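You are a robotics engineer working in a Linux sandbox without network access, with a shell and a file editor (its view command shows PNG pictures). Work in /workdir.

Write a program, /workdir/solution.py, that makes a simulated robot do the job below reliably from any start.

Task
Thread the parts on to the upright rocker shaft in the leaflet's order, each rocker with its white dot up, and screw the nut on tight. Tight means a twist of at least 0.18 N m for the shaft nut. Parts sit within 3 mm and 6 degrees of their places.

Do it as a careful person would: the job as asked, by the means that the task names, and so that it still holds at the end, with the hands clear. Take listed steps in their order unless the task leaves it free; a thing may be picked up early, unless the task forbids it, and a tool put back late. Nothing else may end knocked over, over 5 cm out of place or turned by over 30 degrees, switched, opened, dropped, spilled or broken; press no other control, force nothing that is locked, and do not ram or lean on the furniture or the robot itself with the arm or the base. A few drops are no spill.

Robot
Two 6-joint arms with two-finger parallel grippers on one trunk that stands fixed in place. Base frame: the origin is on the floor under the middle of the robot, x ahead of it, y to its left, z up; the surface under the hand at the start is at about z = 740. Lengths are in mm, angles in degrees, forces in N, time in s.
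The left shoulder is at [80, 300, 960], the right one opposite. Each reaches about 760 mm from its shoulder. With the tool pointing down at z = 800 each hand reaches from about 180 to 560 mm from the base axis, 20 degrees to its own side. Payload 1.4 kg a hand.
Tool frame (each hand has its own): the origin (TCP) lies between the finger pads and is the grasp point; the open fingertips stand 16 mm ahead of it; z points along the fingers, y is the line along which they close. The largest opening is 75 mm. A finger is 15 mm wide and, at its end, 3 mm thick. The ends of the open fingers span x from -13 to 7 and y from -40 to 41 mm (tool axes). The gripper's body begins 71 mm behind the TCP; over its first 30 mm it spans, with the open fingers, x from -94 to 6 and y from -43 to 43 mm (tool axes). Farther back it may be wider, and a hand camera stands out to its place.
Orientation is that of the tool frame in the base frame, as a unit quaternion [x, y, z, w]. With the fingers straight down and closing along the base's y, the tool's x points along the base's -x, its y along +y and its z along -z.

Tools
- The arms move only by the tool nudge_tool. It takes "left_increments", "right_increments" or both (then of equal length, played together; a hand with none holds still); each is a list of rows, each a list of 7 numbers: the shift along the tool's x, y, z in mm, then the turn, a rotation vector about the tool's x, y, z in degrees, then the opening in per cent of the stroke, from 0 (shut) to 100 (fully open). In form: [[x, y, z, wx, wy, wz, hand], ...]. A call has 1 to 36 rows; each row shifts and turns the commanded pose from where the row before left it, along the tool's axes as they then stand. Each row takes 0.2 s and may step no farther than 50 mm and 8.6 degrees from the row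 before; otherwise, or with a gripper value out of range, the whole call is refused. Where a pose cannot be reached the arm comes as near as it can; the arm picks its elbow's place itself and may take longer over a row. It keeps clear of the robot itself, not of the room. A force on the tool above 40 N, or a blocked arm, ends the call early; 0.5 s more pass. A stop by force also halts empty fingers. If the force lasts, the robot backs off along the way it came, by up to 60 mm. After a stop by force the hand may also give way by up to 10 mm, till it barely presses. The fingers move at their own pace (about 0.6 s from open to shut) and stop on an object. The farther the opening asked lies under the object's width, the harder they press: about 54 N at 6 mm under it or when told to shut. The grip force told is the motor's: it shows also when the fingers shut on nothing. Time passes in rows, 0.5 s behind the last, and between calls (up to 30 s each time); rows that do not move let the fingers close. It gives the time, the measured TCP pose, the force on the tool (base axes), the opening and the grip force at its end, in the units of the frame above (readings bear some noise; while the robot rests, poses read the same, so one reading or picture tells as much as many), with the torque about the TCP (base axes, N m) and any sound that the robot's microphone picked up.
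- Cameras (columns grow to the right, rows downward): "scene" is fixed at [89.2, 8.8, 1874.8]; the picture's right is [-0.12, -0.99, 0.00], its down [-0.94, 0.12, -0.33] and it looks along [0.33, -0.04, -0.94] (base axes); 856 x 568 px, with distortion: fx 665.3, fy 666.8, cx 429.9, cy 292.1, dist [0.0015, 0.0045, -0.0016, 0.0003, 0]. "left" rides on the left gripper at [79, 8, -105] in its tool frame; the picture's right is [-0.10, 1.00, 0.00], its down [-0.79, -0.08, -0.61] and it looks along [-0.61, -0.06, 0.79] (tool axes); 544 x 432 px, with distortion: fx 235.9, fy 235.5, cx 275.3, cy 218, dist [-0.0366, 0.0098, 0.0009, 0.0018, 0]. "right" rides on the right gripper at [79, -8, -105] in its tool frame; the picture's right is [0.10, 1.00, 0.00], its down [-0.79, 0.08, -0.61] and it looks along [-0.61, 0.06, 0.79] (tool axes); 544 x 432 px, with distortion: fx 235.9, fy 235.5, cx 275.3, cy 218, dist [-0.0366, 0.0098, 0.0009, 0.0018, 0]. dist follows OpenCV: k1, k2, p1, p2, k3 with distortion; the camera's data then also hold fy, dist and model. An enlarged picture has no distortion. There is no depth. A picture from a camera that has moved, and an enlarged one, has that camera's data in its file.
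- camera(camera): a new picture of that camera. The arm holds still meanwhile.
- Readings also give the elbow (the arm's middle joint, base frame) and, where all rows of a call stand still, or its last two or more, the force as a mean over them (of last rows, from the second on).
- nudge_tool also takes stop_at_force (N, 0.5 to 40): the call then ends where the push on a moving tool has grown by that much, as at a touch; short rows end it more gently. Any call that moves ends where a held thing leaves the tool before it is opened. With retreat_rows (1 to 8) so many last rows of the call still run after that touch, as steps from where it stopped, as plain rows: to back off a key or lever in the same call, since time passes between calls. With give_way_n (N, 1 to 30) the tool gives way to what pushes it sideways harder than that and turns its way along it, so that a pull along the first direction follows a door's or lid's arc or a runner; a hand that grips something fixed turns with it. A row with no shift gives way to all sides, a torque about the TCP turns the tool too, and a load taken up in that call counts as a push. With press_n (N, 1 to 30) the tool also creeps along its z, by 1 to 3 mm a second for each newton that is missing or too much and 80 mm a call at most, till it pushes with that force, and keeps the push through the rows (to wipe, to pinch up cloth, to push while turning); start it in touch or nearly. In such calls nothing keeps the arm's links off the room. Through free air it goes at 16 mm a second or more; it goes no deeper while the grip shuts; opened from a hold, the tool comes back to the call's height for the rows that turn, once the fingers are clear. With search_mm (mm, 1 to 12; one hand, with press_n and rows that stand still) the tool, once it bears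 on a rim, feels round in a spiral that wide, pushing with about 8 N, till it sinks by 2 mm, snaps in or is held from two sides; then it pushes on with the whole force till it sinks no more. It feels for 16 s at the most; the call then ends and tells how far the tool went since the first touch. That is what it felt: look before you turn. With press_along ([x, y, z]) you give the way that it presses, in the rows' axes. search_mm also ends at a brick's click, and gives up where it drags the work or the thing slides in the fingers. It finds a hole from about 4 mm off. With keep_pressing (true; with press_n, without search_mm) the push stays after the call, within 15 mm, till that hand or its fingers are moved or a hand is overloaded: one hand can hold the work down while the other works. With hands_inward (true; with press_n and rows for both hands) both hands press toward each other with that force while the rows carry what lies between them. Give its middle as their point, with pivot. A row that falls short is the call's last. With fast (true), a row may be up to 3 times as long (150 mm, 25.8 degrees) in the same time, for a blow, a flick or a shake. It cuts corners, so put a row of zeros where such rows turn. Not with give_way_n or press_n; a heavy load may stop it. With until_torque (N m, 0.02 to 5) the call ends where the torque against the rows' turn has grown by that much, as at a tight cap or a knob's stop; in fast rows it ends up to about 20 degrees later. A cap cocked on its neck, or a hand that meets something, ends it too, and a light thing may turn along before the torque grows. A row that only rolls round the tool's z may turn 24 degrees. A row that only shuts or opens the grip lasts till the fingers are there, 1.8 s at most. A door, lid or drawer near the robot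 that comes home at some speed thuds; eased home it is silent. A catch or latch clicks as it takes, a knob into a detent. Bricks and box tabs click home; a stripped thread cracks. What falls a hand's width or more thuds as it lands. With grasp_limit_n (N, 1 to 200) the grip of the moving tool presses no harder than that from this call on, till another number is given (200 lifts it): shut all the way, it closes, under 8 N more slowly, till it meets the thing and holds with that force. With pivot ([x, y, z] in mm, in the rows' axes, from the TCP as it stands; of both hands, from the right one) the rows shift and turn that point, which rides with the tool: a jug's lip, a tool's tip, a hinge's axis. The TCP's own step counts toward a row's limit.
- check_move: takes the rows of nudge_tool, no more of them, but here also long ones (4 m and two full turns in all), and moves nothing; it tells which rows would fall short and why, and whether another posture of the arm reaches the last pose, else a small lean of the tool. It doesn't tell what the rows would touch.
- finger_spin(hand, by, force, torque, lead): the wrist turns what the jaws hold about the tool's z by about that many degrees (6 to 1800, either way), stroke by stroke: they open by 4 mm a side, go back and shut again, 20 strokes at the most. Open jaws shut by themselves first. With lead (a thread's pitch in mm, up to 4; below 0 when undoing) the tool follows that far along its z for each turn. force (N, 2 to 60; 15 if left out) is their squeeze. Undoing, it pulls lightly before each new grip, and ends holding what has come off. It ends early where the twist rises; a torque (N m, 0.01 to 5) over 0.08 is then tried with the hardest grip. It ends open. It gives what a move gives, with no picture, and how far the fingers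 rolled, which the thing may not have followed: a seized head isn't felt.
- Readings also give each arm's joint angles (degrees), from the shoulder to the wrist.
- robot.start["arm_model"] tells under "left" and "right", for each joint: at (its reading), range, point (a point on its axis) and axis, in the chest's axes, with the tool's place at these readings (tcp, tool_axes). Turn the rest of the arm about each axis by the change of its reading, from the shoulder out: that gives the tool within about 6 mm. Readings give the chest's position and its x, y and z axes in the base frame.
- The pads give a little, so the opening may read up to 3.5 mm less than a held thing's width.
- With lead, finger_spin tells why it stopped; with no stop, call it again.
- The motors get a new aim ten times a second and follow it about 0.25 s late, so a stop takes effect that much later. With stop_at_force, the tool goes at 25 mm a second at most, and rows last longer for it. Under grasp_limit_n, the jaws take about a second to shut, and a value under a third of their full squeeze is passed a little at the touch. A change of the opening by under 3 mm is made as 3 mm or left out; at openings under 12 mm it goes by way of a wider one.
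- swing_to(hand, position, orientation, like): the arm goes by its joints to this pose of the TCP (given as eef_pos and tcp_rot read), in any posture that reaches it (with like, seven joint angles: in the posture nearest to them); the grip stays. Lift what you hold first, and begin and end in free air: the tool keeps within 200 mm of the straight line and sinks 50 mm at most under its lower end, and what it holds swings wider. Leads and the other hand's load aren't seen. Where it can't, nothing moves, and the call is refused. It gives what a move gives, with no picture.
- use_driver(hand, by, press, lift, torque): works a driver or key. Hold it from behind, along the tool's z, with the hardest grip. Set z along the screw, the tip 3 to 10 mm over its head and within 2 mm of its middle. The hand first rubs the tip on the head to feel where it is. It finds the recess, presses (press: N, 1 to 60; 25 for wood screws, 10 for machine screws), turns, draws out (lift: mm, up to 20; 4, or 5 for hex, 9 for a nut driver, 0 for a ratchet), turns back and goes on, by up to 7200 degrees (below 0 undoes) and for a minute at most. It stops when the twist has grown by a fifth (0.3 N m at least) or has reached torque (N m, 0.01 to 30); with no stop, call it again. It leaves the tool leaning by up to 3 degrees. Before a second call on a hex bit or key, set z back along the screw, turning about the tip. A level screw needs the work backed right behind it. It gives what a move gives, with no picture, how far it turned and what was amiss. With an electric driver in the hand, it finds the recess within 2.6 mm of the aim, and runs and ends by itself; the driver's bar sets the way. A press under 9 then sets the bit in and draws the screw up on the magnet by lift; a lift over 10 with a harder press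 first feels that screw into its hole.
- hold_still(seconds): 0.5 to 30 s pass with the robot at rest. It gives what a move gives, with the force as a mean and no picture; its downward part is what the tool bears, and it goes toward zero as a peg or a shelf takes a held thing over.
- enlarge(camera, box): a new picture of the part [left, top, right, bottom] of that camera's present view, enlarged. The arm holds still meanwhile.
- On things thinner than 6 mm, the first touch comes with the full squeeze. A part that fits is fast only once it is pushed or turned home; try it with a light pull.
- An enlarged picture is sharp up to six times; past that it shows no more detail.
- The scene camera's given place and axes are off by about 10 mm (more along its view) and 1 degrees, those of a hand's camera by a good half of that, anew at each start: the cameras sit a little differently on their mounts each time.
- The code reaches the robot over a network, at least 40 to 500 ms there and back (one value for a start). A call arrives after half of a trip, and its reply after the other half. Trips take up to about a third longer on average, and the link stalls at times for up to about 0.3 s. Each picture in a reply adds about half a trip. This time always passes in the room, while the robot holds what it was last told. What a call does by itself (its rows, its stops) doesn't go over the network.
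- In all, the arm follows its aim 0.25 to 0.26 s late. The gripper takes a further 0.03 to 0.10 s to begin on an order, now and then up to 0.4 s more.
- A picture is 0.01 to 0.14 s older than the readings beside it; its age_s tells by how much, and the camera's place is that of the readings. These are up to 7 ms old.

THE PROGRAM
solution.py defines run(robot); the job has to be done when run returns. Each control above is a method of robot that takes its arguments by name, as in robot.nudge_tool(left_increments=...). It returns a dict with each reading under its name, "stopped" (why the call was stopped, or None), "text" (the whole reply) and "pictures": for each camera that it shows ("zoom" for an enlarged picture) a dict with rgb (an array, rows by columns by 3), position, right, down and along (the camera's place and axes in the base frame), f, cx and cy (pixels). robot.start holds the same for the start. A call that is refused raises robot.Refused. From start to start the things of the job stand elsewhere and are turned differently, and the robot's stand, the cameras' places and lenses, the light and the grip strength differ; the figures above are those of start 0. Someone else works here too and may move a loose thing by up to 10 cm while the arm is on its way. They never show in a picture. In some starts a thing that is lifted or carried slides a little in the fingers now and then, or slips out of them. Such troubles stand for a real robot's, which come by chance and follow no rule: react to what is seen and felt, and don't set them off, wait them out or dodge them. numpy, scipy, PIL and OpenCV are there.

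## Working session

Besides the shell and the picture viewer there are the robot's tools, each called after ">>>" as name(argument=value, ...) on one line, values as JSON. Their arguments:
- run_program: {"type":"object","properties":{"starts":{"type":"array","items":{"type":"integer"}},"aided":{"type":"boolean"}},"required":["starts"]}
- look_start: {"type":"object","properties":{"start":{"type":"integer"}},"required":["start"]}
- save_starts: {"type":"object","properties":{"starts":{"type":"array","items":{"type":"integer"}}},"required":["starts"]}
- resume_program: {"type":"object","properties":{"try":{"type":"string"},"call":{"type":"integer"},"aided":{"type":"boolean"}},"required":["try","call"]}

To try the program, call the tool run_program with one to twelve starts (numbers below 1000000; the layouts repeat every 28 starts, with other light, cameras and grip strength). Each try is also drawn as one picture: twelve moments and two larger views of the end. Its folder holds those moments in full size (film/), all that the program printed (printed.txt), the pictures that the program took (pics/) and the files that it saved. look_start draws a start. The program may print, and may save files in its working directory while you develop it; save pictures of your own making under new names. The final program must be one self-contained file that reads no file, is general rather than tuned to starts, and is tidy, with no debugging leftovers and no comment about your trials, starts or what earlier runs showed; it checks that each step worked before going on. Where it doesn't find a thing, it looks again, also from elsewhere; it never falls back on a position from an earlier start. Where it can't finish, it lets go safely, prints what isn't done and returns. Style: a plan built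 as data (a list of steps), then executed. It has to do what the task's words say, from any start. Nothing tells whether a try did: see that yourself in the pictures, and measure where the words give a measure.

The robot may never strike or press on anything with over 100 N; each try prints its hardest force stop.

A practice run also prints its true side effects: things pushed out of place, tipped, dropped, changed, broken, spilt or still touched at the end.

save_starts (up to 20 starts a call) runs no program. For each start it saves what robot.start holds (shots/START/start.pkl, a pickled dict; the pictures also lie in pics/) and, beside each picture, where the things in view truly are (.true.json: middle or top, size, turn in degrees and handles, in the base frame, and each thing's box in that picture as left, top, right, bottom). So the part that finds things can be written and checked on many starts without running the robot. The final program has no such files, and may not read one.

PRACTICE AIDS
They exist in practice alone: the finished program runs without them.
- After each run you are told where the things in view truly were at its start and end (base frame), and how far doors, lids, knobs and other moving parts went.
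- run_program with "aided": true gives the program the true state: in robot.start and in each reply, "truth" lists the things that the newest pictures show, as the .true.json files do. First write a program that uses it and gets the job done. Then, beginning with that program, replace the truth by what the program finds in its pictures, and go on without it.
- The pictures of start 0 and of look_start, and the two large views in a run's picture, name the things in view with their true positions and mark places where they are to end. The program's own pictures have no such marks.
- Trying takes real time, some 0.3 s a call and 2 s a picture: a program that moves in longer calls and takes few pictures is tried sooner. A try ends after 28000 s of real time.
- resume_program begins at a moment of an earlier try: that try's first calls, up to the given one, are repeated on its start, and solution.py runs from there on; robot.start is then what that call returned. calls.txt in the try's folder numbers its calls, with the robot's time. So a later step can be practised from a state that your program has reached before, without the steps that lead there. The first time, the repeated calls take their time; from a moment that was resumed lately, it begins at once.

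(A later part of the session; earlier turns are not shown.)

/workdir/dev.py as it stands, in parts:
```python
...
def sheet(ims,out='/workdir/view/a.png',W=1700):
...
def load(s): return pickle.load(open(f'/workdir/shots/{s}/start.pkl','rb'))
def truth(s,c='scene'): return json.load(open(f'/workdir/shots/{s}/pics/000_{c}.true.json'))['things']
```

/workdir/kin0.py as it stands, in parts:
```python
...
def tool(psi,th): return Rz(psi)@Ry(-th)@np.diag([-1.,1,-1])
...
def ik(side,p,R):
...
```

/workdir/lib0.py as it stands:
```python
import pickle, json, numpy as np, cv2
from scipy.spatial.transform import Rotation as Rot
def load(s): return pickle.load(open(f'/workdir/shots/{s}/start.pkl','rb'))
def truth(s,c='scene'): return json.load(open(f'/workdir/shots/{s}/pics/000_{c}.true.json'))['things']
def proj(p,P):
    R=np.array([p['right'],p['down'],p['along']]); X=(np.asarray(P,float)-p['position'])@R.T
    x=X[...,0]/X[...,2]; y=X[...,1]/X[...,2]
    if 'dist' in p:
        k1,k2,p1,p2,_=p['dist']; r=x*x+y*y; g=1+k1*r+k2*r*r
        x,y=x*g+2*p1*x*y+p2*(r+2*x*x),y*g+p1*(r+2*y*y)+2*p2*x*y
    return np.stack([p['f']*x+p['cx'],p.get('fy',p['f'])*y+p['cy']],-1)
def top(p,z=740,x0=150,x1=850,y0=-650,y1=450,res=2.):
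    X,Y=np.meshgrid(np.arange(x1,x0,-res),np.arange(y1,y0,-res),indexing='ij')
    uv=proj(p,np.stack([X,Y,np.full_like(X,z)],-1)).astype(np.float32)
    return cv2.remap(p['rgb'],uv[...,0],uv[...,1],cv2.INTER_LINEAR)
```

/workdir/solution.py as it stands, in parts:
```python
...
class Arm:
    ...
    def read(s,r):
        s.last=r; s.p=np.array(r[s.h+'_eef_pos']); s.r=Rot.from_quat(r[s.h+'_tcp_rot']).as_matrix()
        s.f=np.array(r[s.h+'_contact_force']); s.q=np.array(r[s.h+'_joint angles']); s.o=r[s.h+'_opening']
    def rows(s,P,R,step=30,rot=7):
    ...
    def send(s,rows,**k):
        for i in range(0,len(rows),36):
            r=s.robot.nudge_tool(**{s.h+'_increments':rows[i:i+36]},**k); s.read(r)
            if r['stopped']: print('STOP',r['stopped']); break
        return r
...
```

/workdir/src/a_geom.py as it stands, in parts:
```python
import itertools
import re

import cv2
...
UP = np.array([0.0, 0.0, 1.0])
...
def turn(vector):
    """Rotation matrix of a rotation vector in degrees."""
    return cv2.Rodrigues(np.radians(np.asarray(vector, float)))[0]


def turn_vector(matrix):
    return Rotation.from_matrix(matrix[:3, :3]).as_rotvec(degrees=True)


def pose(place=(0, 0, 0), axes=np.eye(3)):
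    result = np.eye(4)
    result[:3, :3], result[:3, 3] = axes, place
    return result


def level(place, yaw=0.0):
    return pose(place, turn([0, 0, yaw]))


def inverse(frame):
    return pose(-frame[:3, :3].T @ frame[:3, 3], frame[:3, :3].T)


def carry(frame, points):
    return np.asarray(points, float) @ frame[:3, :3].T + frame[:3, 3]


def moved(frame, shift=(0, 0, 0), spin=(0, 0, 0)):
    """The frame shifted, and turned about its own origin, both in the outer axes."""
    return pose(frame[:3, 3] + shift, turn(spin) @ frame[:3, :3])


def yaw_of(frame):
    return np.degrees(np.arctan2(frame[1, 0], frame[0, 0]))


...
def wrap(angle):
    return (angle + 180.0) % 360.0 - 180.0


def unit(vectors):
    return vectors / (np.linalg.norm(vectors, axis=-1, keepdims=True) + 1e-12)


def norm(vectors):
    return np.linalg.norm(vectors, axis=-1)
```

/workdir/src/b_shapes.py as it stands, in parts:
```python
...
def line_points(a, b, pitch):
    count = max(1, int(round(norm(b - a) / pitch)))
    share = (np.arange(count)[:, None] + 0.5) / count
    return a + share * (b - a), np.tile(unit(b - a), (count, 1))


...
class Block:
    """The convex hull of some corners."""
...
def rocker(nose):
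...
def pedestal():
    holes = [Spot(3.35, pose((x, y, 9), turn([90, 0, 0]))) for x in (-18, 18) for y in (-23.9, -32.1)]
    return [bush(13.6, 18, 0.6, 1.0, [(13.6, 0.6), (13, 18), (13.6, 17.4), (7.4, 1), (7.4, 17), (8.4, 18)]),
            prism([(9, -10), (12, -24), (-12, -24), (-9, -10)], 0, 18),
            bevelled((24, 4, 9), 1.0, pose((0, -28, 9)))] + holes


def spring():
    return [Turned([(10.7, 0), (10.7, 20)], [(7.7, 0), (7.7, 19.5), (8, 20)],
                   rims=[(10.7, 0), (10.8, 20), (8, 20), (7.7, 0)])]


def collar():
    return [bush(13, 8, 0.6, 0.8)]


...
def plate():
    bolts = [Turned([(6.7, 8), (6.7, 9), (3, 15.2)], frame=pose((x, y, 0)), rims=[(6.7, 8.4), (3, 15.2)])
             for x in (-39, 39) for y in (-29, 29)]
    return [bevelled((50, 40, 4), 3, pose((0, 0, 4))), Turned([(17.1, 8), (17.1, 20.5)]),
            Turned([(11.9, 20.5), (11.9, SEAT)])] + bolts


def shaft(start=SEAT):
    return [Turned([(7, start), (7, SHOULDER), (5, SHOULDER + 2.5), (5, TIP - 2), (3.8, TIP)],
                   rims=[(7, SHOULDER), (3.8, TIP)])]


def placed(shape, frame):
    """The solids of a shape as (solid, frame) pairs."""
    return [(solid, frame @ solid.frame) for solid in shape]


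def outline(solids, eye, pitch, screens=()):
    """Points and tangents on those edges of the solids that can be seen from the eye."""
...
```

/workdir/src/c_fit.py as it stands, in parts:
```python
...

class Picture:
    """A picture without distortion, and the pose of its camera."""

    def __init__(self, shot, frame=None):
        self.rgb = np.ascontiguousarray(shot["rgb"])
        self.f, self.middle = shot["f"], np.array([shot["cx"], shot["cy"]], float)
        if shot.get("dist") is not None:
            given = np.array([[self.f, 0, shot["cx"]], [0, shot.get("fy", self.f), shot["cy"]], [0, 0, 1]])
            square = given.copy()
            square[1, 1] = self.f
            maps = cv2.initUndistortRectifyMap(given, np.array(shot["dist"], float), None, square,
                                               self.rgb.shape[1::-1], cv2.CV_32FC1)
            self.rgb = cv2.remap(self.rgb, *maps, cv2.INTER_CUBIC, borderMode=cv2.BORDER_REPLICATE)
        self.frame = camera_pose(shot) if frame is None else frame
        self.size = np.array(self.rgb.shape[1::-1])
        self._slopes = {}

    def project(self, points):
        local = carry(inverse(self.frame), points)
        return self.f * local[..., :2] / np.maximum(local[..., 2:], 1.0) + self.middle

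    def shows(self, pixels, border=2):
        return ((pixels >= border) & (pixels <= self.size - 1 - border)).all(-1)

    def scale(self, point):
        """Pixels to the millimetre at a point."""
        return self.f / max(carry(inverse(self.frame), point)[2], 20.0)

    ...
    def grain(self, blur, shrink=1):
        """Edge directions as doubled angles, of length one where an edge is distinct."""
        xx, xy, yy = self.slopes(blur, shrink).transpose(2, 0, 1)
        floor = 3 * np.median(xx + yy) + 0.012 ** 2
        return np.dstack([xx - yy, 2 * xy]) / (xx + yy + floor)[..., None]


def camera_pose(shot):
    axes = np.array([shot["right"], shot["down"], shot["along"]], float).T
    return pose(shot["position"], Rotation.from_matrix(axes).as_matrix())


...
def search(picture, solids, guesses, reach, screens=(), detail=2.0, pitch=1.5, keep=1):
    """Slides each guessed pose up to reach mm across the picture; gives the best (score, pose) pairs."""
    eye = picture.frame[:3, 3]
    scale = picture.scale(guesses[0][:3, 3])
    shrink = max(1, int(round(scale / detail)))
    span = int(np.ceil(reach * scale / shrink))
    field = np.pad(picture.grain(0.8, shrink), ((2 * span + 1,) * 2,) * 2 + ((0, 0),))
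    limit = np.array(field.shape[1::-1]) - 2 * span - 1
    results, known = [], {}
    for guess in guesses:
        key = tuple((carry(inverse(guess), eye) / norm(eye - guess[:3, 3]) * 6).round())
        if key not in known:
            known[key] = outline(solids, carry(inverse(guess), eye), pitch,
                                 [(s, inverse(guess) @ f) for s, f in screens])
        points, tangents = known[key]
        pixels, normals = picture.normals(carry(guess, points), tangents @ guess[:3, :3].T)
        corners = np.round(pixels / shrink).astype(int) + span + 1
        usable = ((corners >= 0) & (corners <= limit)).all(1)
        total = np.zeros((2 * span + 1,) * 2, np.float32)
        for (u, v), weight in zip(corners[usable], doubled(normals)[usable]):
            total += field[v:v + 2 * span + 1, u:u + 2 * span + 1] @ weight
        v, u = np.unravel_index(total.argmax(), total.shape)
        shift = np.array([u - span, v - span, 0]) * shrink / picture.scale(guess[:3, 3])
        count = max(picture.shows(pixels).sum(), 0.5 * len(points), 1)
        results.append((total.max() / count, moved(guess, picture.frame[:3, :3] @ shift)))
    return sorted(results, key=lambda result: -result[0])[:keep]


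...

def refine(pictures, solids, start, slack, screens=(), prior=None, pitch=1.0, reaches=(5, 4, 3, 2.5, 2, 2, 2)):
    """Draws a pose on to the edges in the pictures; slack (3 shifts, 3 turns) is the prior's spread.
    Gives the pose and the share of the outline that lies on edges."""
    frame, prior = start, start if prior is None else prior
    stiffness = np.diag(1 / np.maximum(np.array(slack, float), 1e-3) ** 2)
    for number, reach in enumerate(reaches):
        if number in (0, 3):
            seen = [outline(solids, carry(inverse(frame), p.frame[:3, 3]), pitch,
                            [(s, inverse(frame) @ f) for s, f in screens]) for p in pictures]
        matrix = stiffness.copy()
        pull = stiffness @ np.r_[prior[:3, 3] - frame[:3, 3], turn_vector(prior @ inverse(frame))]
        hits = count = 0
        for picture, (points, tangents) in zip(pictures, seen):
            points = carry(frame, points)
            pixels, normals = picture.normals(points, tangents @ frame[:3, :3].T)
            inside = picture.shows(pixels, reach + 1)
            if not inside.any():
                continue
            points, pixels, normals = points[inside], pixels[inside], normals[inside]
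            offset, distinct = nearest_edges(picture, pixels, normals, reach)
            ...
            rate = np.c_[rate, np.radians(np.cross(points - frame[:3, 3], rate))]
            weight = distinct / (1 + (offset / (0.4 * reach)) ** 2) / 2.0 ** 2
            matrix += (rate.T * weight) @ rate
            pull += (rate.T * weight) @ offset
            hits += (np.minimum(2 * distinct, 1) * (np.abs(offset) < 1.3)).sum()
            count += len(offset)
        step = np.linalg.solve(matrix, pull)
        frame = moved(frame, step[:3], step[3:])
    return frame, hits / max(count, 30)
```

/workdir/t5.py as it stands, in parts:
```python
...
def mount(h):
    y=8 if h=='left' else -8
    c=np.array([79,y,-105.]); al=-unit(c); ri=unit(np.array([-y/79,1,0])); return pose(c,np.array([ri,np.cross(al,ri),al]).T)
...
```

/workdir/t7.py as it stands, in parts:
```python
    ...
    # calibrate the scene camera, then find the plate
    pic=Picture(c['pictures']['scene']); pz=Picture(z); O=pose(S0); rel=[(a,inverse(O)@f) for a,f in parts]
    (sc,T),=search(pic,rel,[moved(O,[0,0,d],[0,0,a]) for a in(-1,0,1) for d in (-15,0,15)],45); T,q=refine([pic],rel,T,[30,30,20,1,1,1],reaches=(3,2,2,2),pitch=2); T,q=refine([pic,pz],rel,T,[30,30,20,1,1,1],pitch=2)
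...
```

View /workdir/view/a.png

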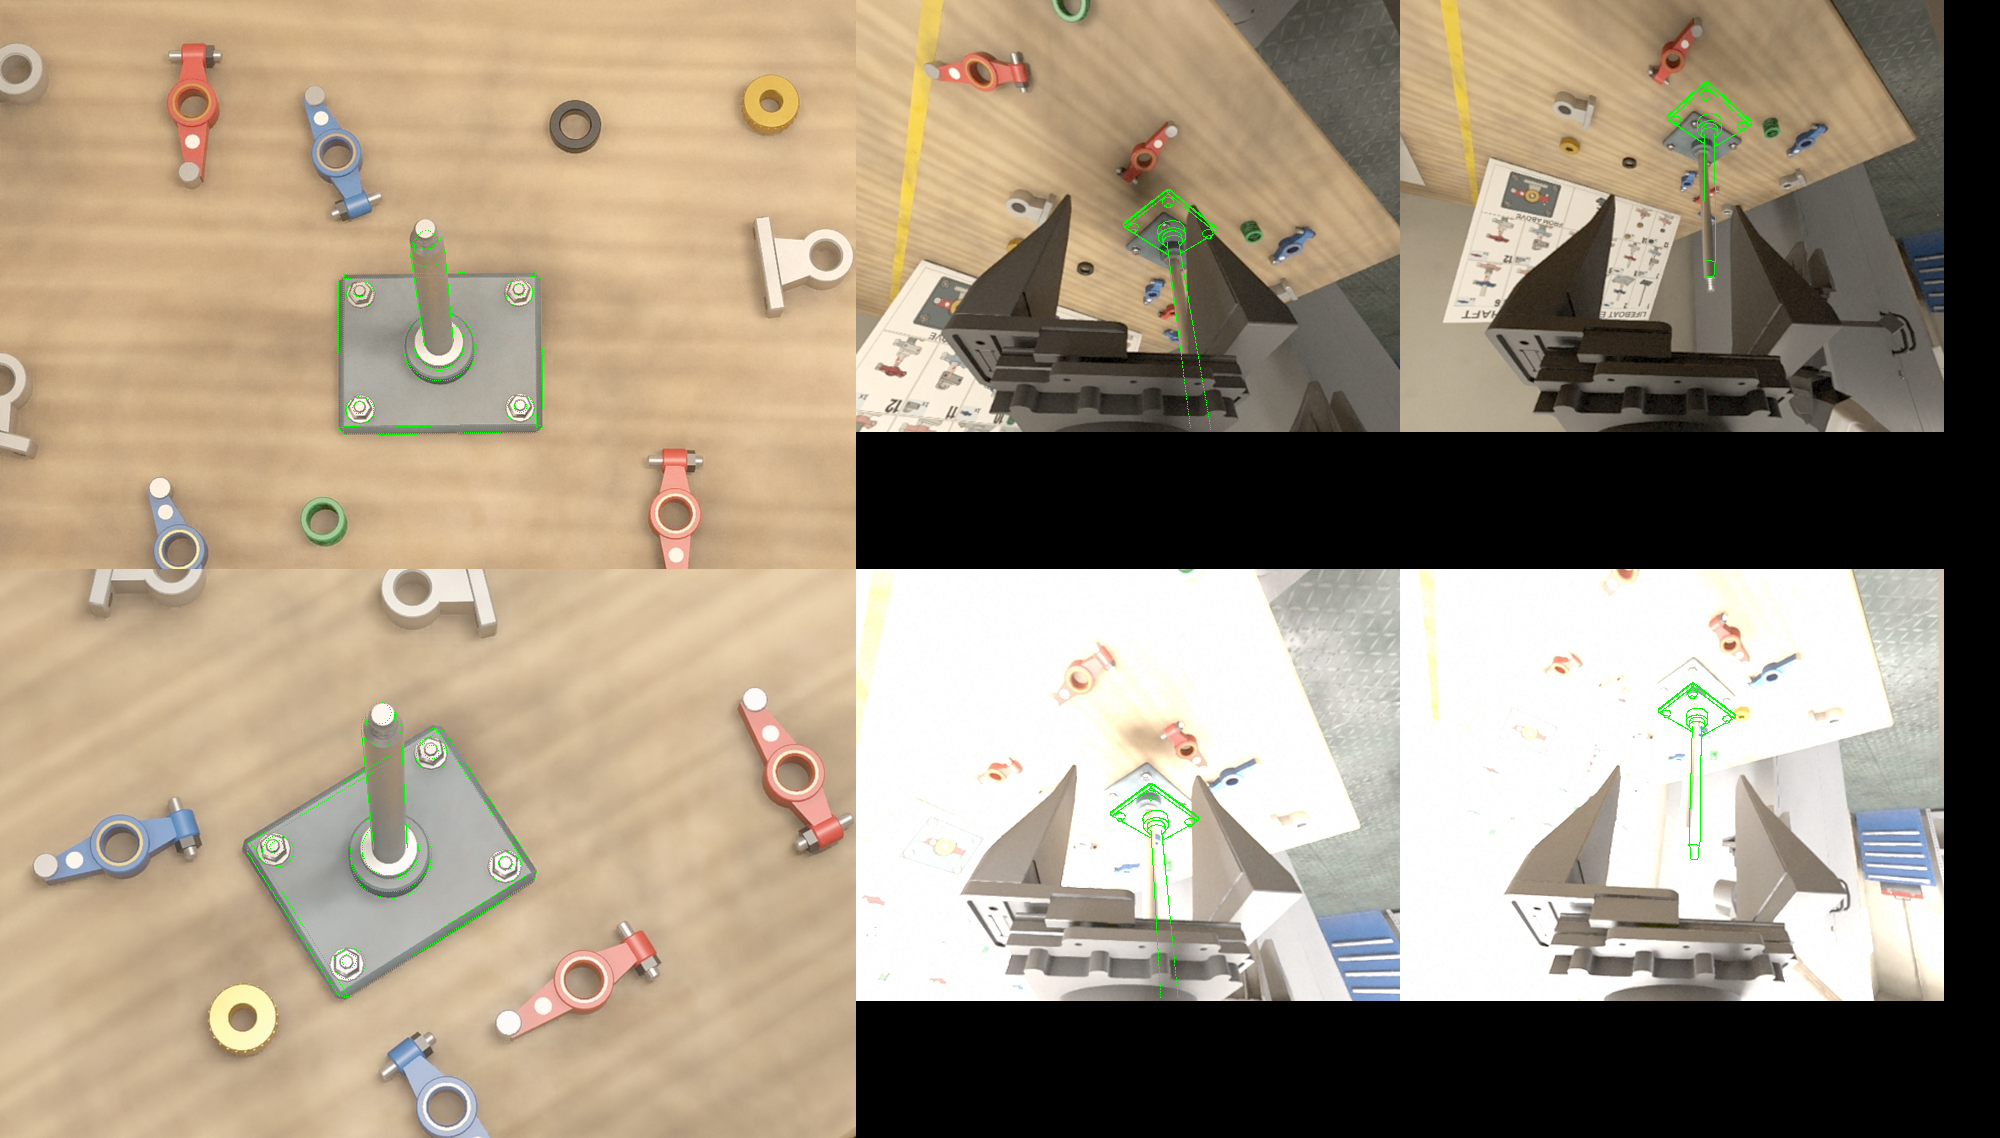

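```bash
cd /workdir && cat > t9.py <<'E'
from dev import *
ims=[]
for s in range(28):
    d=load(s)
    for h in ('left','right'):
        im=cv2.resize(d['pictures'][h]['rgb'][:,:,::-1],None,fx=.36,fy=.36,interpolation=cv2.INTER_AREA).copy(); cv2.putText(im,f'{s}{h[0]}',(2,14),0,.5,(255,0,255),1); ims.append(im)
sheet(ims,W=196*8)
E
python3 t9.py
```

```text
(no output)
```

View /workdir/view/a.png

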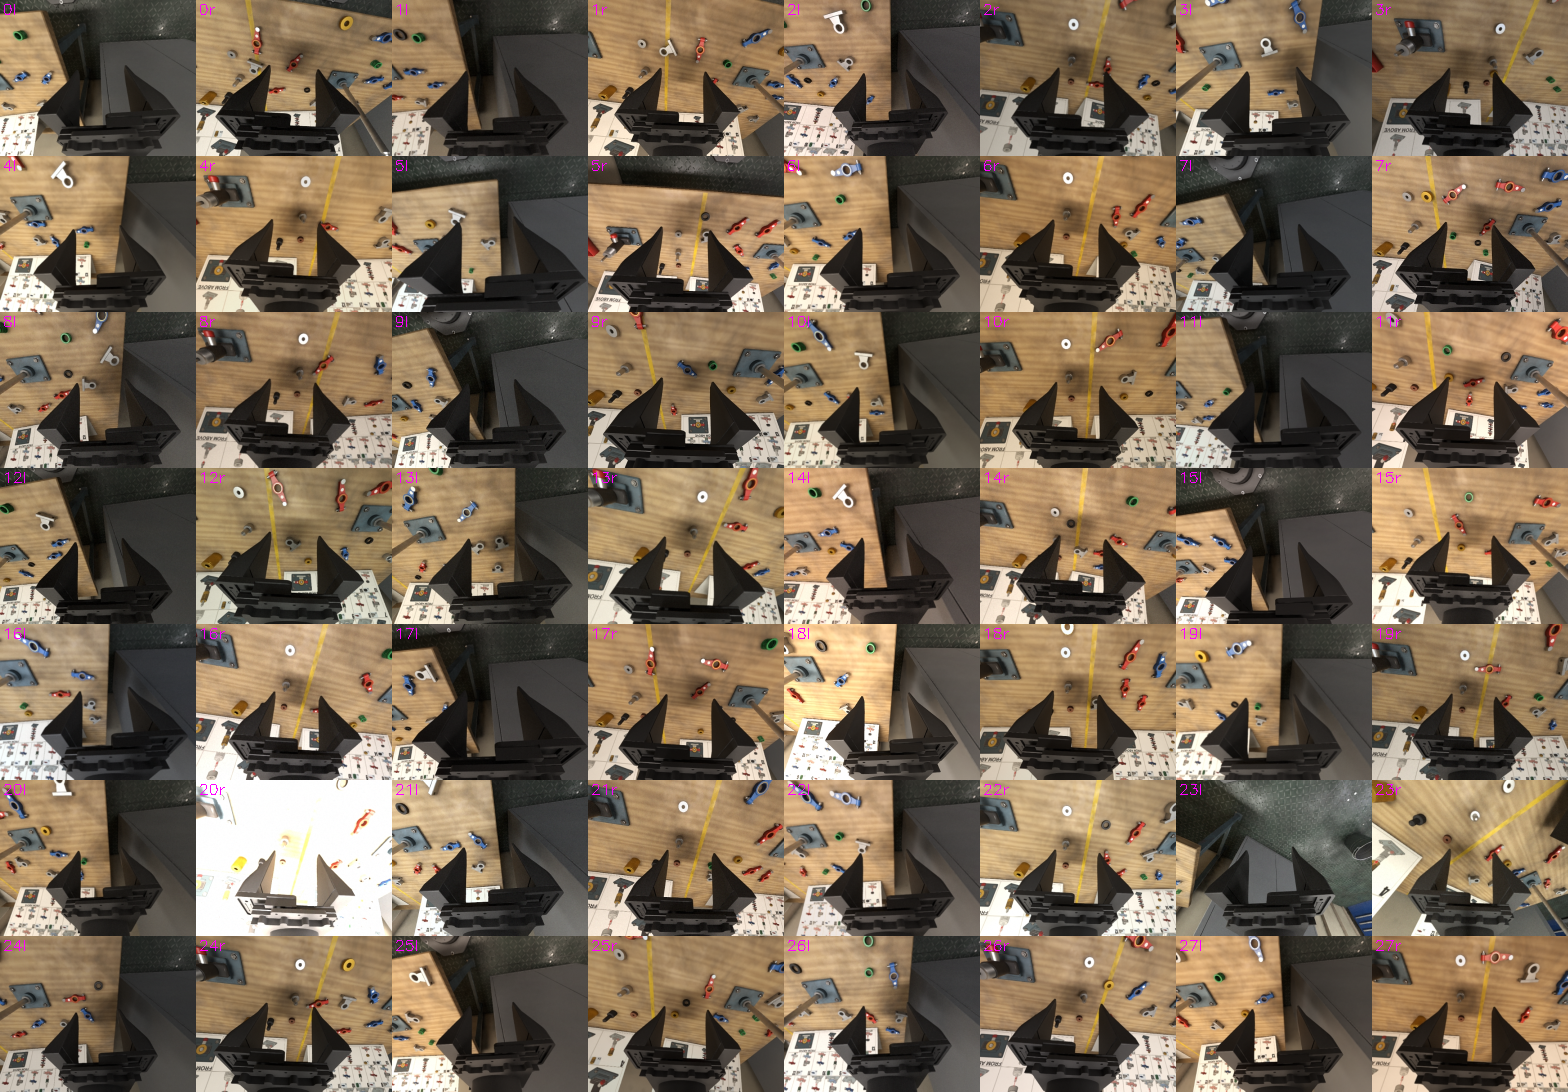

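```bash
cd /workdir && cat > src/d_reach.py <<'E'


# ---------------------------------------------------------------- reach

SIDES = {"left": 1, "right": -1}
UPPER_ARM, FOREARM, WRIST_DROP = 264.0, 252.3, 74.0
WRIST = np.array([-43.9, 0.0, -166.2])
JOINT_LOW = np.array([-140, -80, 32, -82, 12, -112])
JOINT_HIGH = np.array([140, 110, 165, 82, 168, 112])


def foot_of(side):
    """Where an arm's first axis meets the height of the shoulders."""
    return np.array([60.0, 300.0 * side, 960.0])


def hand_pose(place, heading, lean):
    """Poses of a hand whose fingers point down and, by the lean, out along the heading."""
    place = np.asarray(place, float)
    heading, lean, _ = np.broadcast_arrays(np.radians(heading), np.radians(lean), place[..., 0])
    ahead = np.stack([np.cos(heading), np.sin(heading), 0 * heading], -1)
    c, s = np.cos(lean)[..., None], np.sin(lean)[..., None]
    result = np.tile(np.eye(4), heading.shape + (1, 1))
    result[..., :3, 0], result[..., :3, 1] = -c * ahead - s * UP, np.cross(UP, ahead)
    result[..., :3, 2], result[..., :3, 3] = s * ahead - c * UP, place
    return result


def posture(side, poses):
    """For tool poses: the six joint angles, and a point on and the direction of each joint's axis."""
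    x, z = poses[..., :3, 0], poses[..., :3, 2]
    foot = foot_of(side) + 0 * z
    wrist = poses[..., :3, 3] + poses[..., :3, :3] @ WRIST
    out = unit((wrist - foot) * [1, 1, 0])
    across = np.cross(UP, out)
    tilt_axis = unit(np.cross(z, across))
    knuckle, shoulder = wrist + WRIST_DROP * np.cross(tilt_axis, across), foot + 20 * out

    def dot(a, b):
        return (a * b).sum(-1)

    def slope(vector):
        return np.arctan2(vector[..., 2], dot(vector, out))

    span = norm(knuckle - shoulder)
    upper, lower = (np.arccos(np.clip((a * a + span ** 2 - b * b) / (2 * a * span), -1, 1))
                    for a, b in ((UPPER_ARM, FOREARM), (FOREARM, UPPER_ARM)))
    rise, fall = slope(knuckle - shoulder) + upper, slope(knuckle - shoulder) - lower
    elbow = shoulder + UPPER_ARM * (np.cos(rise)[..., None] * out + np.sin(rise)[..., None] * UP)
    angles = np.degrees(np.stack([-side * np.arctan2(out[..., 1], out[..., 0]), -rise, rise - fall,
                                  fall - slope(tilt_axis), side * np.arcsin(dot(z, across)),
                                  side * np.arctan2(dot(x, np.cross(z, tilt_axis)), -dot(x, tilt_axis))], -1))
    return (angles + [0, 90, 13.75, 76.2, 90, 0], np.stack([foot, shoulder, elbow, knuckle, wrist, wrist], -2),
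            np.stack([UP + 0 * z, across, across, across, tilt_axis, z], -2))


def freedom(angles):
    """Degrees left to the nearest end of a joint's working range."""
    return np.minimum(angles - JOINT_LOW, JOINT_HIGH - angles).min(-1)
E
cat >> dev.py <<'E'
SH={'exhaust rocker':(rocker(36),(3.5,0)),'inlet rocker':(rocker(32),(1.5,0)),'shaft pedestal':(pedestal(),(0,-9)),'end collar':(collar(),(0,0)),'shaft nut':(nut(),(0,0)),'spacer spring':(spring(),(0,0))}
def tpose(t): return level([*t['centre'][:2],740],t['yaw'])@pose(-np.r_[SH[t['name']][1],0])
def tplate(s):
    if s%28==23: return level([340,-370,740],-135)
    c=[t['centre'] for t in truth(s%28) if t['name']=='new spacer'][0]; return level([c[0]+60,c[1]+370,740],-90)
E
cat > t9.py <<'E'
from dev import *
import kin0
for side in (1,-1): print(kin0.ik(side,np.array([400,100*side,800.]),kin0.tool(40,30)), posture(side,hand_pose([400,100*side,800.],40,30))[0])
H=np.arange(-180,180,5.)
for s in range(28):
    P=tplate(s); T=[t for t in truth(s) if t['name'] in SH]; line=f'{s:2d} plate {P[:2,3]} n={len(T)} thread:'
    for side in (1,-1):
        ok=[th for th in range(0,56,5) if (freedom(posture(side,hand_pose(P[:3,3]+[0,0,255],H,th))[0])>5).any()]
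        line+=f' {ok[0] if ok else "--"}'
    line+=' | '
    for t in T:
        B=tpose(t); win={'r':25,'l':40}.get(t['name'][-1] if t['name'][-6:] in('rocker','destal') else '',90); ax=t['yaw']+(90 if 'ped' in t['name'] else 0)
        h=H[np.abs((H-ax+90)%180-90)<=win]; best=99
        for side in (1,-1):
            for th in range(30,56,5):
                fw=np.c_[np.cos(np.radians(h)),np.sin(np.radians(h)),0*h]; pl=B[:3,3]+[0,0,17]-fw*(16*np.sin(np.radians(th))-5*np.cos(np.radians(th)))
                if (freedom(posture(side,hand_pose(pl,h,th))[0])>0).any(): best=min(best,th); break
        if best>35: line+=f' {t["name"].split()[1][:3]}{B[:2,3].round()}:{best}'
    print(line)
E
python3 t9.py
```

```text
[ 36.86  32.98 105.07  34.41 119.14  74.91] [ 36.86  32.98 105.07  34.41 119.14  74.91]
[ 29.24  24.1  122.23   4.05  84.65  -9.34] [ 29.24  24.1  122.23   4.05  84.65  -9.34]
 0 plate [ 505. -110.] n=13 thread: 45 20 |  ped[657.  29.]:45
 1 plate [455. -60.] n=13 thread: 35 20 |  ped[694.  92.]:50
 2 plate [405.  40.] n=13 thread: 15 25 | 
 3 plate [405. 140.] n=13 thread: 10 40 | 
 4 plate [405.  90.] n=13 thread: 15 30 | 
 5 plate [555.  40.] n=13 thread: 40 45 |  spr[726. 169.]:50 roc[674. -21.]:99
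 6 plate [405.  40.] n=13 thread: 15 25 | 
 7 plate [ 455. -110.] n=13 thread: 40 15 | 
 8 plate [405.  90.] n=13 thread: 15 30 | 
 9 plate [ 405. -110.] n=13 thread: 35 15 | 
10 plate [405.  40.] n=13 thread: 15 25 | 
11 plate [ 405. -110.] n=13 thread: 35 15 | 
12 plate [405. -60.] n=13 thread: 25 15 | 
13 plate [405.  90.] n=13 thread: 15 30 | 
14 plate [455. -10.] n=13 thread: 25 25 | 
15 plate [ 455. -110.] n=13 thread: 40 15 |  ped[632. -86.]:40
16 plate [405.  40.] n=13 thread: 15 25 | 
17 plate [ 455. -110.] n=13 thread: 40 15 |  spr[670.  67.]:40
18 plate [405.  40.] n=13 thread: 15 25 | 
19 plate [405.  40.] n=13 thread: 15 25 | 
20 plate [405.  40.] n=13 thread: 15 25 | 
21 plate [405.  40.] n=13 thread: 15 25 | 
22 plate [405.  40.] n=13 thread: 15 25 | 
23 plate [ 340. -370.] n=13 thread: -- 5 |  roc[ 243. -320.]:50
24 plate [405.  90.] n=13 thread: 15 30 | 
25 plate [ 405. -110.] n=13 thread: 35 15 | 
26 plate [405.  90.] n=13 thread: 15 30 | 
27 plate [405.  40.] n=13 thread: 15 25 | 
```

```bash
cd /workdir && python3 - <<'E'
s=open('src/c_fit.py').read()
s=s.replace('''        self._slopes = {}

''','''        self.hidden = np.zeros(self.rgb.shape[:2], np.uint8)
        self._slopes = {}

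''',1)
s=s.replace('''        return ((pixels >= border) & (pixels <= self.size - 1 - border)).all(-1)
''','''        cells = np.clip(pixels, 0, self.size - 1).astype(int)
        inside = ((pixels >= border) & (pixels <= self.size - 1 - border)).all(-1)
        return inside & (self.hidden[cells[..., 1], cells[..., 0]] == 0)

    def hide(self, corners):
        """Leaves out what lies behind the convex hull of these corners."""
        pixels = np.clip(self.project(corners), -20000, 20000).astype(np.int32)
        cv2.fillConvexPoly(self.hidden, cv2.convexHull(pixels), 1)
''')
s=s.replace('''        usable = ((corners >= 0) & (corners <= limit)).all(1)
''','''        usable = ((corners >= 0) & (corners <= limit)).all(1)
''')
s=s.replace('''    field = np.pad(picture.grain(0.8, shrink), ((2 * span + 1,) * 2,) * 2 + ((0, 0),))
''','''    field = picture.grain(0.8, shrink) * (picture.hidden[::shrink, ::shrink, None] == 0)
    field = np.pad(field, ((2 * span + 1,) * 2,) * 2 + ((0, 0),))
''')
s=s.replace('''    """Draws a pose on to the edges in the pictures; slack (3 shifts, 3 turns) is the prior's spread.
    Gives the pose and the share of the outline that lies on edges."""
    frame, prior = start, start if prior is None else prior
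    stiffness = np.diag(1 / np.maximum(np.array(slack, float), 1e-3) ** 2)
''','''    """Draws a pose on to the edges in the pictures; doubt is the prior's covariance (3 shifts, 3 turns)."""
    frame, prior = start, start if prior is None else prior
    stiffness = np.linalg.inv(doubt)
''')
s=s.replace('start, slack, screens','start, doubt, screens')
s=s.replace('''        pull = stiffness @ np.r_[prior[:3, 3] - frame[:3, 3], turn_vector(prior @ inverse(frame))]
''','''        pull = stiffness @ difference(prior, frame)
''')
s=s.replace('''    return frame, hits / max(count, 30)
''','''    return Fit(frame, hits / max(count, 30), np.linalg.inv(matrix))
''')
s=s.replace('''class Picture:''','''Fit = namedtuple("Fit", "frame quality doubt")     # quality: the share of the outline that lies on edges


class Picture:''',1)
s+='''

def locate(picture, solids, prior, doubt, screens=(), tries=24, pitch=1.0):
    """The best fit of a thing that is expected near the prior pose."""
    draws = np.random.default_rng(0).multivariate_normal(np.zeros(6), doubt, tries)
    draws[0] = 0
    view = unit(prior[:3, 3] - picture.frame[:3, 3])
    guesses = [moved(prior, view * (draw[:3] @ view), draw[3:]) for draw in draws]
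    reach = 2 + 3 * np.sqrt(np.linalg.eigvalsh(doubt[:3, :3]).max())
    starts = [frame for _, frame in search(picture, solids, guesses, reach, screens, pitch=1.5 * pitch, keep=3)]
    return max((refine([picture], solids, start, doubt, screens, prior, pitch) for start in starts),
               key=lambda fit: fit.quality)
'''
open('src/c_fit.py','w').write(s)
s=open('src/a_geom.py').read()
s=s.replace('import re\n','from collections import namedtuple\n')
s=s.replace('''def yaw_of(''','''def difference(frame, origin):
    """The shift and turn that take the origin to the frame."""
    return np.r_[frame[:3, 3] - origin[:3, 3], turn_vector(frame @ inverse(origin))]


def spread(*deviations):
    return np.diag(np.maximum(deviations, 1e-2) ** 2)


def yaw_of(''')
open('src/a_geom.py','w').write(s)
E
cat > src/e_room.py <<'E'


# ---------------------------------------------------------------- keeping clear

FINGER_EDGE = np.array([[5.6, 25.7, -56], [5.2, 7.6, -11.7], [5.2, 2.6, 16], [4.5, 0.1, 15.5], [-5.7, 0, 15.6],
                        [-18.6, 0.1, 1.3], [-48.6, 2.1, -32.1]])


def box(low, high):
    return Block(list(itertools.product(*zip(low, high))), drawn=False)


@functools.lru_cache(None)
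def fingers(opening):
    tip = [(5.2, 0, 16), (5.2, 2.6, 16), (-5.7, 0, 16), (-5.7, 2.6, 16)]
    waist = [(x, y, -11.7) for x in (5.2, -30.5) for y in (0, 7.6)]
    root = [(x, y, -58) for x in (5.6, -90) for y in (0, 25.7)]
    return [Block((np.array(corners) + [0, opening / 2, 0]) * [1, sign, 1], drawn=False)
            for sign in (1, -1) for corners in (tip + waist, waist + root)]


PALM = box((-94, -43, -101), (6, 43, -58))
HAND_BODY = [PALM, box((-78, -34, -200), (-10, 34, -100)), box((6, -22, -120), (93, 22, -90))]


def gap_to(block, points):
    return (points @ block.planes[:, :3].T + block.planes[:, 3]).max(-1)


class Room:
    """What the hands keep clear of: the table, balls (x, y, z, radius) and blocks."""

    def __init__(self, balls, blocks):
        self.balls, self.blocks = np.vstack(balls), blocks

    def clearance(self, side, poses, opening, load=()):
        """For each pose of the hand the least gap between the arm, with its load, and the room."""
        hulls = fingers(round(opening)) + HAND_BODY + list(load)
        centres, radii = self.balls[:, :3], self.balls[:, 3]
        local = np.einsum("nmi,nij->nmj", centres - poses[:, None, :3, 3], poses[:, :3, :3])
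        gaps = [(gap_to(hull, local) - radii).min(1) for hull in hulls]
        joints = posture(side, poses)[1]
        links = np.concatenate([joints[:, 2:3] + np.linspace(0, 1, 7)[:, None] * (joints[:, 3:4] - joints[:, 2:3]),
                                joints[:, 4:5]], 1)
        gaps.append((norm(links[:, :, None] - centres) - radii).min((1, 2)) - 48)
        corners = np.vstack([hull.corners for hull in hulls])
        corners = np.einsum("nij,mj->nmi", poses[:, :3, :3], corners) + poses[:, None, :3, 3]
        for block in self.blocks:
            gaps += [gap_to(block, corners).min(1), gap_to(block, links).min(1) - 48]
        return np.min(gaps, 0)


def to_polar(side, frame):
    """A pose as distance, bearing and height from the arm's foot, and heading, lean and roll from that bearing."""
    x, y, z = frame[:3, 3] - foot_of(side)
    bearing = np.degrees(np.arctan2(y, x))
    heading, pitch, roll = Rotation.from_matrix(frame[:3, :3] * [-1, 1, -1]).as_euler("ZYX", degrees=True)
    return np.array([np.hypot(x, y), bearing, z, wrap(heading - bearing), -pitch, roll])


def from_polar(side, values):
    distance, bearing, z, heading, lean, roll = np.atleast_2d(values).T
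    result = np.tile(np.eye(4), (len(z), 1, 1))
    result[:, :3, 3] = foot_of(side) + np.c_[distance * np.cos(np.radians(bearing)),
                                             distance * np.sin(np.radians(bearing)), z]
    axes = Rotation.from_euler("ZYX", np.c_[heading + bearing, -lean, roll], degrees=True).as_matrix()
    result[:, :3, :3] = axes * [-1, 1, -1]
    return result


def sweep(side, stops, pitch):
    """Poses along a way through polar stops, so close that no part of the hand goes much over pitch mm."""
    values = [np.array(stops[:1])]
    for a, b in zip(stops, stops[1:]):
        length = norm((b - a) * [1, np.radians(max(a[0], b[0])), 1, 3.5, 3.5, 3.5])
        values.append(np.linspace(a, b, int(length / pitch) + 2)[1:])
    return from_polar(side, np.vstack(values))
E
cat > src/f_arm.py <<'E'


# ---------------------------------------------------------------- arms

class Trouble(Exception):
    """A step did not go as it should."""


class Wire:
    """An open line of edges."""

    frame = np.eye(4)

    def __init__(self, corners):
        self.corners = corners

    def edges(self, eye, pitch):
        return [line_points(a, b, pitch) for a, b in zip(self.corners, self.corners[1:])]

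    def holds(self, points):
        return np.zeros(points.shape[:-1], bool)


def error_rates(side, poses):
    """How the hand's true pose depends on joint offsets, sag, tool offsets and the offset of the scene's frame."""
    _, points, axes = posture(side, poses)
    tcp, tool = poses[..., None, :3, 3], np.swapaxes(poses[..., :3, :3], -1, -2)
    joints = np.concatenate([np.radians(np.cross(axes, tcp - points)), axes], -1)
    levers = norm((points[..., 4:5, :2] - points[..., 1:3, :2]))[..., None] / 300 - 0.8
    return np.swapaxes(np.concatenate([
        joints, joints[..., 1:3, :] * levers, np.concatenate([tool, 0 * tool], -1),
        np.concatenate([0 * tool, tool], -1), np.eye(6)[:3] + 0 * joints[..., :3, :]], -2), -1, -2)


ERROR_DOUBT = spread(1.5, 2, 2, 2.5, 2, 2, 0.6, 0.6, 3, 3, 3, 0.7, 0.7, 0.7, 14, 14, 3)
LOCAL_DOUBT = spread(1.0, 1.0, 1.0, 0.15, 0.15, 0.15)


class Arm:
    """One arm with its camera. It learns from its pictures how far its readings are off, and moves in true poses."""

    def __init__(self, robot, name):
        self.robot, self.name, self.side = robot, name, SIDES[name]
        self.error, self.doubt = np.zeros(len(ERROR_DOUBT)), ERROR_DOUBT.copy()
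        self.take(robot.start)
        self.aim, self.grip = self.reading.copy(), 100.0
        self.lens = robot.start["pictures"][name]
        self.told_mount = inverse(self.reading) @ camera_pose(self.lens)
        self.mount = self.told_mount
        self.droop = np.zeros(6)

    def take(self, reply):
        self.reply = reply
        self.reading = pose(reply[self.name + "_eef_pos"],
                            Rotation.from_quat(reply[self.name + "_tcp_rot"]).as_matrix())
        self.opening, self.force = reply[self.name + "_opening"], np.array(reply[self.name + "_contact_force"])
        if reply["stopped"]:
            self.aim = self.reading.copy()

    def offset(self, poses, readings, sign):
        twist = sign * error_rates(self.side, readings) @ self.error
        result = poses.copy()
        result[..., :3, 3] += twist[..., :3]
        result[..., :3, :3] = Rotation.from_rotvec(twist[..., 3:], degrees=True).as_matrix() @ poses[..., :3, :3]
        return result

    @property
    def pose(self):
        return self.offset(self.reading, self.reading, 1)

    def readings_for(self, poses):
        return self.offset(poses, self.offset(poses, poses, -1), -1)

    def freedom(self, poses):
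        readings = self.readings_for(poses)
        readings[..., 2, 3] += 5
        return freedom(posture(self.side, readings)[0])

    # -- moving

    def send(self, rows, **options):
        for first in range(0, len(rows), 36):
            self.take(self.robot.nudge_tool(**{self.name + "_increments": rows[first:first + 36]}, **options))
            if self.reply["stopped"]:
                return False
        return True

    def rows_to(self, aim, step):
        change = difference(aim, self.aim)
        count = int(max(norm(change[:3]) / step, norm(change[3:]) / min(step / 2, 8))) + 1
        rows = []
        for _ in range(count):
            back = self.aim[:3, :3].T
            rows.append([*(back @ change[:3] / count).tolist(), *(back @ change[3:] / count).tolist(), self.grip])
            self.aim = moved(self.aim, change[:3] / count, change[3:] / count)
        return rows

    def rest(self, count=1):
        return [[0.0] * 6 + [self.grip]] * count

    def follow(self, poses, step=40.0, lead=None, **options):
        """Goes through true poses, the aim leading as it does now unless told otherwise. False after a stop."""
        lead = difference(self.aim, self.reading) if lead is None else lead
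        rows = [row for reading in self.readings_for(np.array(poses))
                for row in self.rows_to(moved(reading, lead[:3], lead[3:]), step)]
        return self.send(rows + self.rest(), **options)

    def settle(self, target, within=1.0, tries=5):
        for _ in range(tries):
            miss = difference(target, self.pose)
            if norm(miss[:3]) < within and norm(miss[3:]) < 0.7 * within:
                break
            if not self.follow([target], 10.0):
                raise Trouble("the hand met something")
        return norm(difference(target, self.pose)[:3])

    def open_to(self, width, **options):
        self.grip = float(np.clip(width / 0.75, 0, 100))
        self.send(self.rest(), **options)

    def route(self, target, room, load=()):
        """Poses along a free way to the target, or None."""
        ends = np.array([to_polar(self.side, self.pose), to_polar(self.side, target)])
        opening = max(self.opening, 0.75 * self.grip)
        end_poses = from_polar(self.side, ends)
        end_gaps, least_freedom = room.clearance(self.side, end_poses, opening, load), self.freedom(end_poses).min()

        def free(stops, pitch):
            poses = sweep(self.side, stops, pitch)
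            if self.freedom(poses).min() < min(least_freedom - 3, 0):
                return False
            away = norm(poses[:, None, :3, 3] - end_poses[:, :3, 3])
            needed = np.minimum((end_gaps - 2 + 0.2 * away).min(1), 22)
            return (room.clearance(self.side, poses, opening, load) >= needed).all()

        rng = np.random.default_rng(0)
        ways = [list(ends)]
        for _ in range(400):
            stops = ends + np.c_[-rng.uniform(0, 1, 2) ** 2 * 260, rng.normal(0, 8, 2), np.zeros((2, 4))]
            stops[:, 2] = np.maximum(rng.uniform(-150, 120) + rng.normal(0, 15, 2), ends[:, 2] - 30)
            stops[:, 3:] += rng.uniform(0, 1, (2, 1)) ** 2 * ([0, 30, 0] - stops[:, 3:])
            ways.append([ends[0], *stops, ends[1]])
        ways.sort(key=lambda stops: norm(np.diff(stops, axis=0) * [1, 7, 1, 2, 2, 2]).sum())
        return next((sweep(self.side, stops, 28.0) for stops in ways if free(stops, 45.0) and free(stops, 10.0)), None)

    def travel(self, target, room, load=()):
        way = self.route(target, room, load)
        if way is None:
            raise Trouble("there is no free way for the hand")
        if not self.follow(way[1:], lead=self.droop):
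            raise Trouble("the hand was stopped on its way")
        self.droop += 0.3 * (difference(self.aim, self.reading) - self.droop)

    # -- looking

    def picture(self, points, margin=12.0):
        """An enlarged picture of the surroundings of some points."""
        whole = Picture(dict(self.lens, dist=None), self.pose @ self.mount)
        whole.frame[:3, :3] = self.pose[:3, :3] @ self.mount[:3, :3]
        shot = zoom(self.robot, self.name, whole, points, margin, 4.0)
        self.reading = camera_pose(shot) @ inverse(self.told_mount)
        return Picture(shot, self.pose @ self.mount)

    def hide_hand(self, picture):
        for hull in fingers(round(self.opening)) + [PALM]:
            picture.hide(carry(self.pose, hull.corners))

    def calibrate_camera(self):
        """Finds from the outline of the open fingers where the camera sits on the hand."""
        shot = self.robot.enlarge(camera=self.name, box=[160, 150, 390, 330])["pictures"]["zoom"]
        picture = Picture(shot, self.told_mount)
        edges = placed([Wire((FINGER_EDGE + [0, self.opening / 2, 0]) * [1, sign, 1]) for sign in (1, -1)], np.eye(4))
        (_, start), = search(picture, edges, [pose(self.told_mount[:3, 2] * d) for d in range(-18, 19, 2)], 18)
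        fit = refine([picture], edges, start, spread(6, 6, 6, 0.4, 0.4, 0.4), prior=np.eye(4))
        self.mount = inverse(fit.frame) @ self.told_mount
        return fit.quality

    def rates_at(self, place):
        """How a thing at this place seems to move as the errors change."""
        rates = -error_rates(self.side, self.reading)
        rates[:3] += np.radians(np.cross(rates[3:].T, place - self.pose[:3, 3])).T
        return rates

    def doubt_at(self, place):
        rates = self.rates_at(place)
        return rates @ self.doubt @ rates.T + LOCAL_DOUBT

    def learn(self, fit, expected, doubt):
        """Corrects the errors from where a thing was seen; gives its pose as it seems after that."""
        in_hand = inverse(self.pose) @ fit.frame
        gain = self.doubt @ self.rates_at(expected[:3, 3]).T @ np.linalg.inv(doubt)
        self.error = self.error + gain @ difference(fit.frame, expected)
        self.doubt = self.doubt - gain @ (doubt - fit.doubt) @ gain.T
        return self.pose @ in_hand


def zoom(robot, camera, whole, points, margin, most):
    pixels = whole.project(points)
    half = (np.ptp(pixels, axis=0) / 2 + margin * whole.scale(np.mean(points, 0))) / whole.size
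    half = np.clip(half.max(), 0.5 / most, 0.5) * whole.size
    middle = np.clip((pixels.min(0) + pixels.max(0)) / 2, half, whole.size - half)
    corners = np.r_[middle - half, middle + half].round().astype(int).tolist()
    return robot.enlarge(camera=camera, box=corners)["pictures"]["zoom"]
E
sed -i 's/^import itertools/import functools\nimport itertools/' src/a_geom.py
sed -i '/whole.frame\[:3, :3\] = self.pose/d' src/f_arm.py
cat > dbg.py <<'E'


# ---- debugging aids (development only)
import pickle, time
np.set_printoptions(precision=2,suppress=True,linewidth=220)
def draw(pic,solids,T,screens=(),im=None,col=(0,255,0),pitch=1.2):
    P,_=outline(solids,carry(inverse(T),pic.frame[:3,3]),pitch,[(s,inverse(T)@f) for s,f in screens]); uv=pic.project(carry(T,P))
    if im is None: im=(255*(pic.rgb[:,:,::-1]/255.)**.65).astype(np.uint8).copy()
    for u,v in uv[pic.shows(uv)]: cv2.circle(im,(int(round(u)),int(round(v))),0,col,-1)
    return im
_n=[0]
def save(im,name):
    _n[0]+=1; cv2.imwrite(f'd{_n[0]:03d}_{name}.png',im)
E
cat > exp.py <<'E'
SH={'exhaust rocker':(rocker(36),(3.5,0)),'inlet rocker':(rocker(32),(1.5,0)),'shaft pedestal':(pedestal(),(0,-9)),'end collar':(collar(),(0,0)),'shaft nut':(nut(),(0,0)),'spacer spring':(spring(),(0,0))}
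def tpose(t): return level([*t['centre'][:2],740],t['yaw'])@pose(-np.r_[SH[t['name']][1],0])
def see(arm,shape,frame,own,pts,name,tries=24,margin=12):
    S=placed(shape,np.eye(4)); D=arm.doubt_at(frame[:3,3])+own
    pic=arm.picture(carry(frame,pts),margin+2*np.sqrt(np.trace(D[:3,:3]))); arm.hide_hand(pic); t=time.process_time()
    fit=locate(pic,S,frame,D,tries=tries)
    print(name,'q',round(fit.quality,2),'d',difference(fit.frame,frame),'sd',np.sqrt(np.diag(D)),'->',np.sqrt(np.diag(fit.doubt)),round(time.process_time()-t,2))
    save(draw(pic,S,fit.frame),name)
    return arm.learn(fit,frame,D)
def grasp(B,h,th,low=2.0):
    c,s=np.cos(np.radians(th)),np.sin(np.radians(th)); fw=turn([0,0,h])[:,0]
    return hand_pose(B[:3,3]+UP*(16*c+5*s+low)-fw*(16*s-5*c),h,th)
def say(a,t,T=None): print(t,'t',a.reply['time'],'lead',difference(a.aim,a.reading),'miss',difference(T,a.pose) if T is not None else '','F',a.force,'o',a.opening,a.reply['stopped'] or '')
def run(robot):
    T=robot.start['truth']; sp=[t for t in T if t['name']=='new spacer'][0]['centre']; P=level([sp[0]+60,sp[1]+370,740],-90)
    L,R=Arm(robot,'left'),Arm(robot,'right')
    sh=np.array([[*P[:2,3],z,9] for z in range(750,968,8)]); room=Room([sh],[box((0,-2000,0),(2000,2000,765))])
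    for a in (L,R):
        print('cam',a.calibrate_camera(),difference(a.mount,a.told_mount))
        a.travel(from_polar(a.side,[230,50*a.side,-10,0,10,0])[0],room); say(a,'park')
    T=[t for t in robot.camera(camera='scene')['truth'] if t['name'] in SH]
    a=L; base=to_polar(a.side,P)[1]
    pts=[[x,y,0] for x in(-50,50) for y in (-40,40)]+[[0,0,228]]
    for dh,r,z,th in ((0,170,170,10),(-40,150,230,25),(40,150,230,25),(0,110,245,35)):
        h=base+dh; G=hand_pose(P[:3,3]+turn([0,0,h])@[-r,0,z],h,th); a.travel(G,room); say(a,'at',G)
        see(a,plate()+shaft(),P,spread(0,0,0,0,0,0),pts,'plate',60 if dh==0 else 20); print('  err',a.error)
    seat=SEAT
    for name,ht in (('inlet rocker',14),('shaft pedestal',18),('spacer spring',20),('end collar',8)):
        opts=[]
        for t in T:
            if t['name']!=name: continue
            B=tpose(t); ax=t['yaw']+(90 if 'ped' in name else 0)
            for h in (ax,ax+180) if ht in(14,18) else (to_polar(a.side,B)[1],):
                G=grasp(B,h,35); opts.append((min(a.freedom(G),30)+min(room.clearance(a.side,G[None]+np.diag([0,0,0,0]),50)[0],-20)*0,h,B,t))
        f,h,B,t=max(opts,key=lambda o:o[0]); print(name,f,h,B[:3,3],t['yaw']); shape=SH[name][0]; S=placed(shape,np.eye(4))
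        a.open_to(48); G=moved(grasp(B,h,35),[0,0,55]); a.travel(G,room); say(a,'hover',G)
        pp=[[x,y,z] for x in(-38,42) for y in(-32,15) for z in(0,18)] if ht in (14,18) else [[x,y,z] for x in(-14,14) for y in(-14,14) for z in(0,18)]
        B=see(a,shape,B,spread(1,1,0,0,0,1),pp,'part'); G=grasp(B,h,35)
        a.follow([moved(G,[0,0,8])],12); say(a,'down',moved(G,[0,0,8]))
        for k in range(3): a.follow([G],10); say(a,' fine',G)
        before=inverse(a.pose)@B
        a.open_to(0); say(a,'shut',G)
        a.follow([moved(G,[0,0,60])],12); say(a,'lift',moved(G,[0,0,60]))
        hh=base; th=35
        A=level(P[:3,3]+[0,0,TIP+14],yaw_of(B)-h+hh); G=A@inverse(before); a.travel(G,room); a.settle(G,1.5); say(a,'over',G)
        pic=a.picture(np.vstack([carry(A,pp),P[:3,3]+[0,0,150]]),10); scr=placed(fingers(round(a.opening))+[PALM],a.pose)
        fit=locate(pic,S,a.pose@before,spread(2,2,2,2,2,2),scr); held=inverse(a.pose)@fit.frame; print('held q',fit.quality,difference(fit.frame,a.pose@before),np.sqrt(np.diag(fit.doubt)))
        im=draw(pic,S,fit.frame,scr); top=moved(P,[0,0,TIP]); SS=placed(shaft(seat),pose([0,0,-TIP])); D=a.doubt_at(top[:3,3]); fit=locate(pic,SS,top,D,tries=8)
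        print('shaft q',fit.quality,difference(fit.frame,top),np.sqrt(np.diag(D)),np.sqrt(np.diag(fit.doubt))); save(draw(pic,SS,fit.frame,im=im,col=(255,0,255)),'over'); top=a.learn(fit,top,D)
        G=level(top[:3,3],yaw_of(a.pose@held))@inverse(held)
        a.follow([moved(G,[0,0,7])],6); say(a,'al',moved(G,[0,0,7])); a.follow([moved(G,[0,0,3])],6); say(a,'al',moved(G,[0,0,3]))
        for d in (10,25,45,70):
            a.follow([moved(G,[0,0,-d])],5,lead=None); say(a,f'on {d}',moved(G,[0,0,-d]))
        print('yaw held',yaw_of(a.pose@held)); save(draw(a.picture([a.pose[:3,3]],50),S,np.eye(4)),'on')
        a.open_to(48); print(a.reply['text'][-200:] if 'thud' in a.reply['text'] else 'silent', [k for k in a.reply if 'sound' in k or 'hear' in k])
        G=moved(a.pose,turn([0,0,hh])@[-90,0,0]); a.follow([G],20); say(a,'back',G)
        r=robot.camera(camera='left')['truth']; print([(t['name'],t['centre'],t['yaw'],t['tilt']) for t in r if norm(np.array(t['centre'][:2])-P[:2,3])<20])
        seat+=ht
E
cat > build.sh <<'E'
#!/bin/bash
cd /workdir; if [ "$1" = exp ]; then cat src/[a-y]_*.py dbg.py exp.py > solution.py; elif [ "$1" = dbg ]; then cat src/[a-y]_*.py dbg.py dbg2.py > solution.py; else cat src/[a-y]_*.py > solution.py; fi; python3 -m py_compile solution.py
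E
chmod +x build.sh; ./build.sh exp
```

```text
(no output)
```

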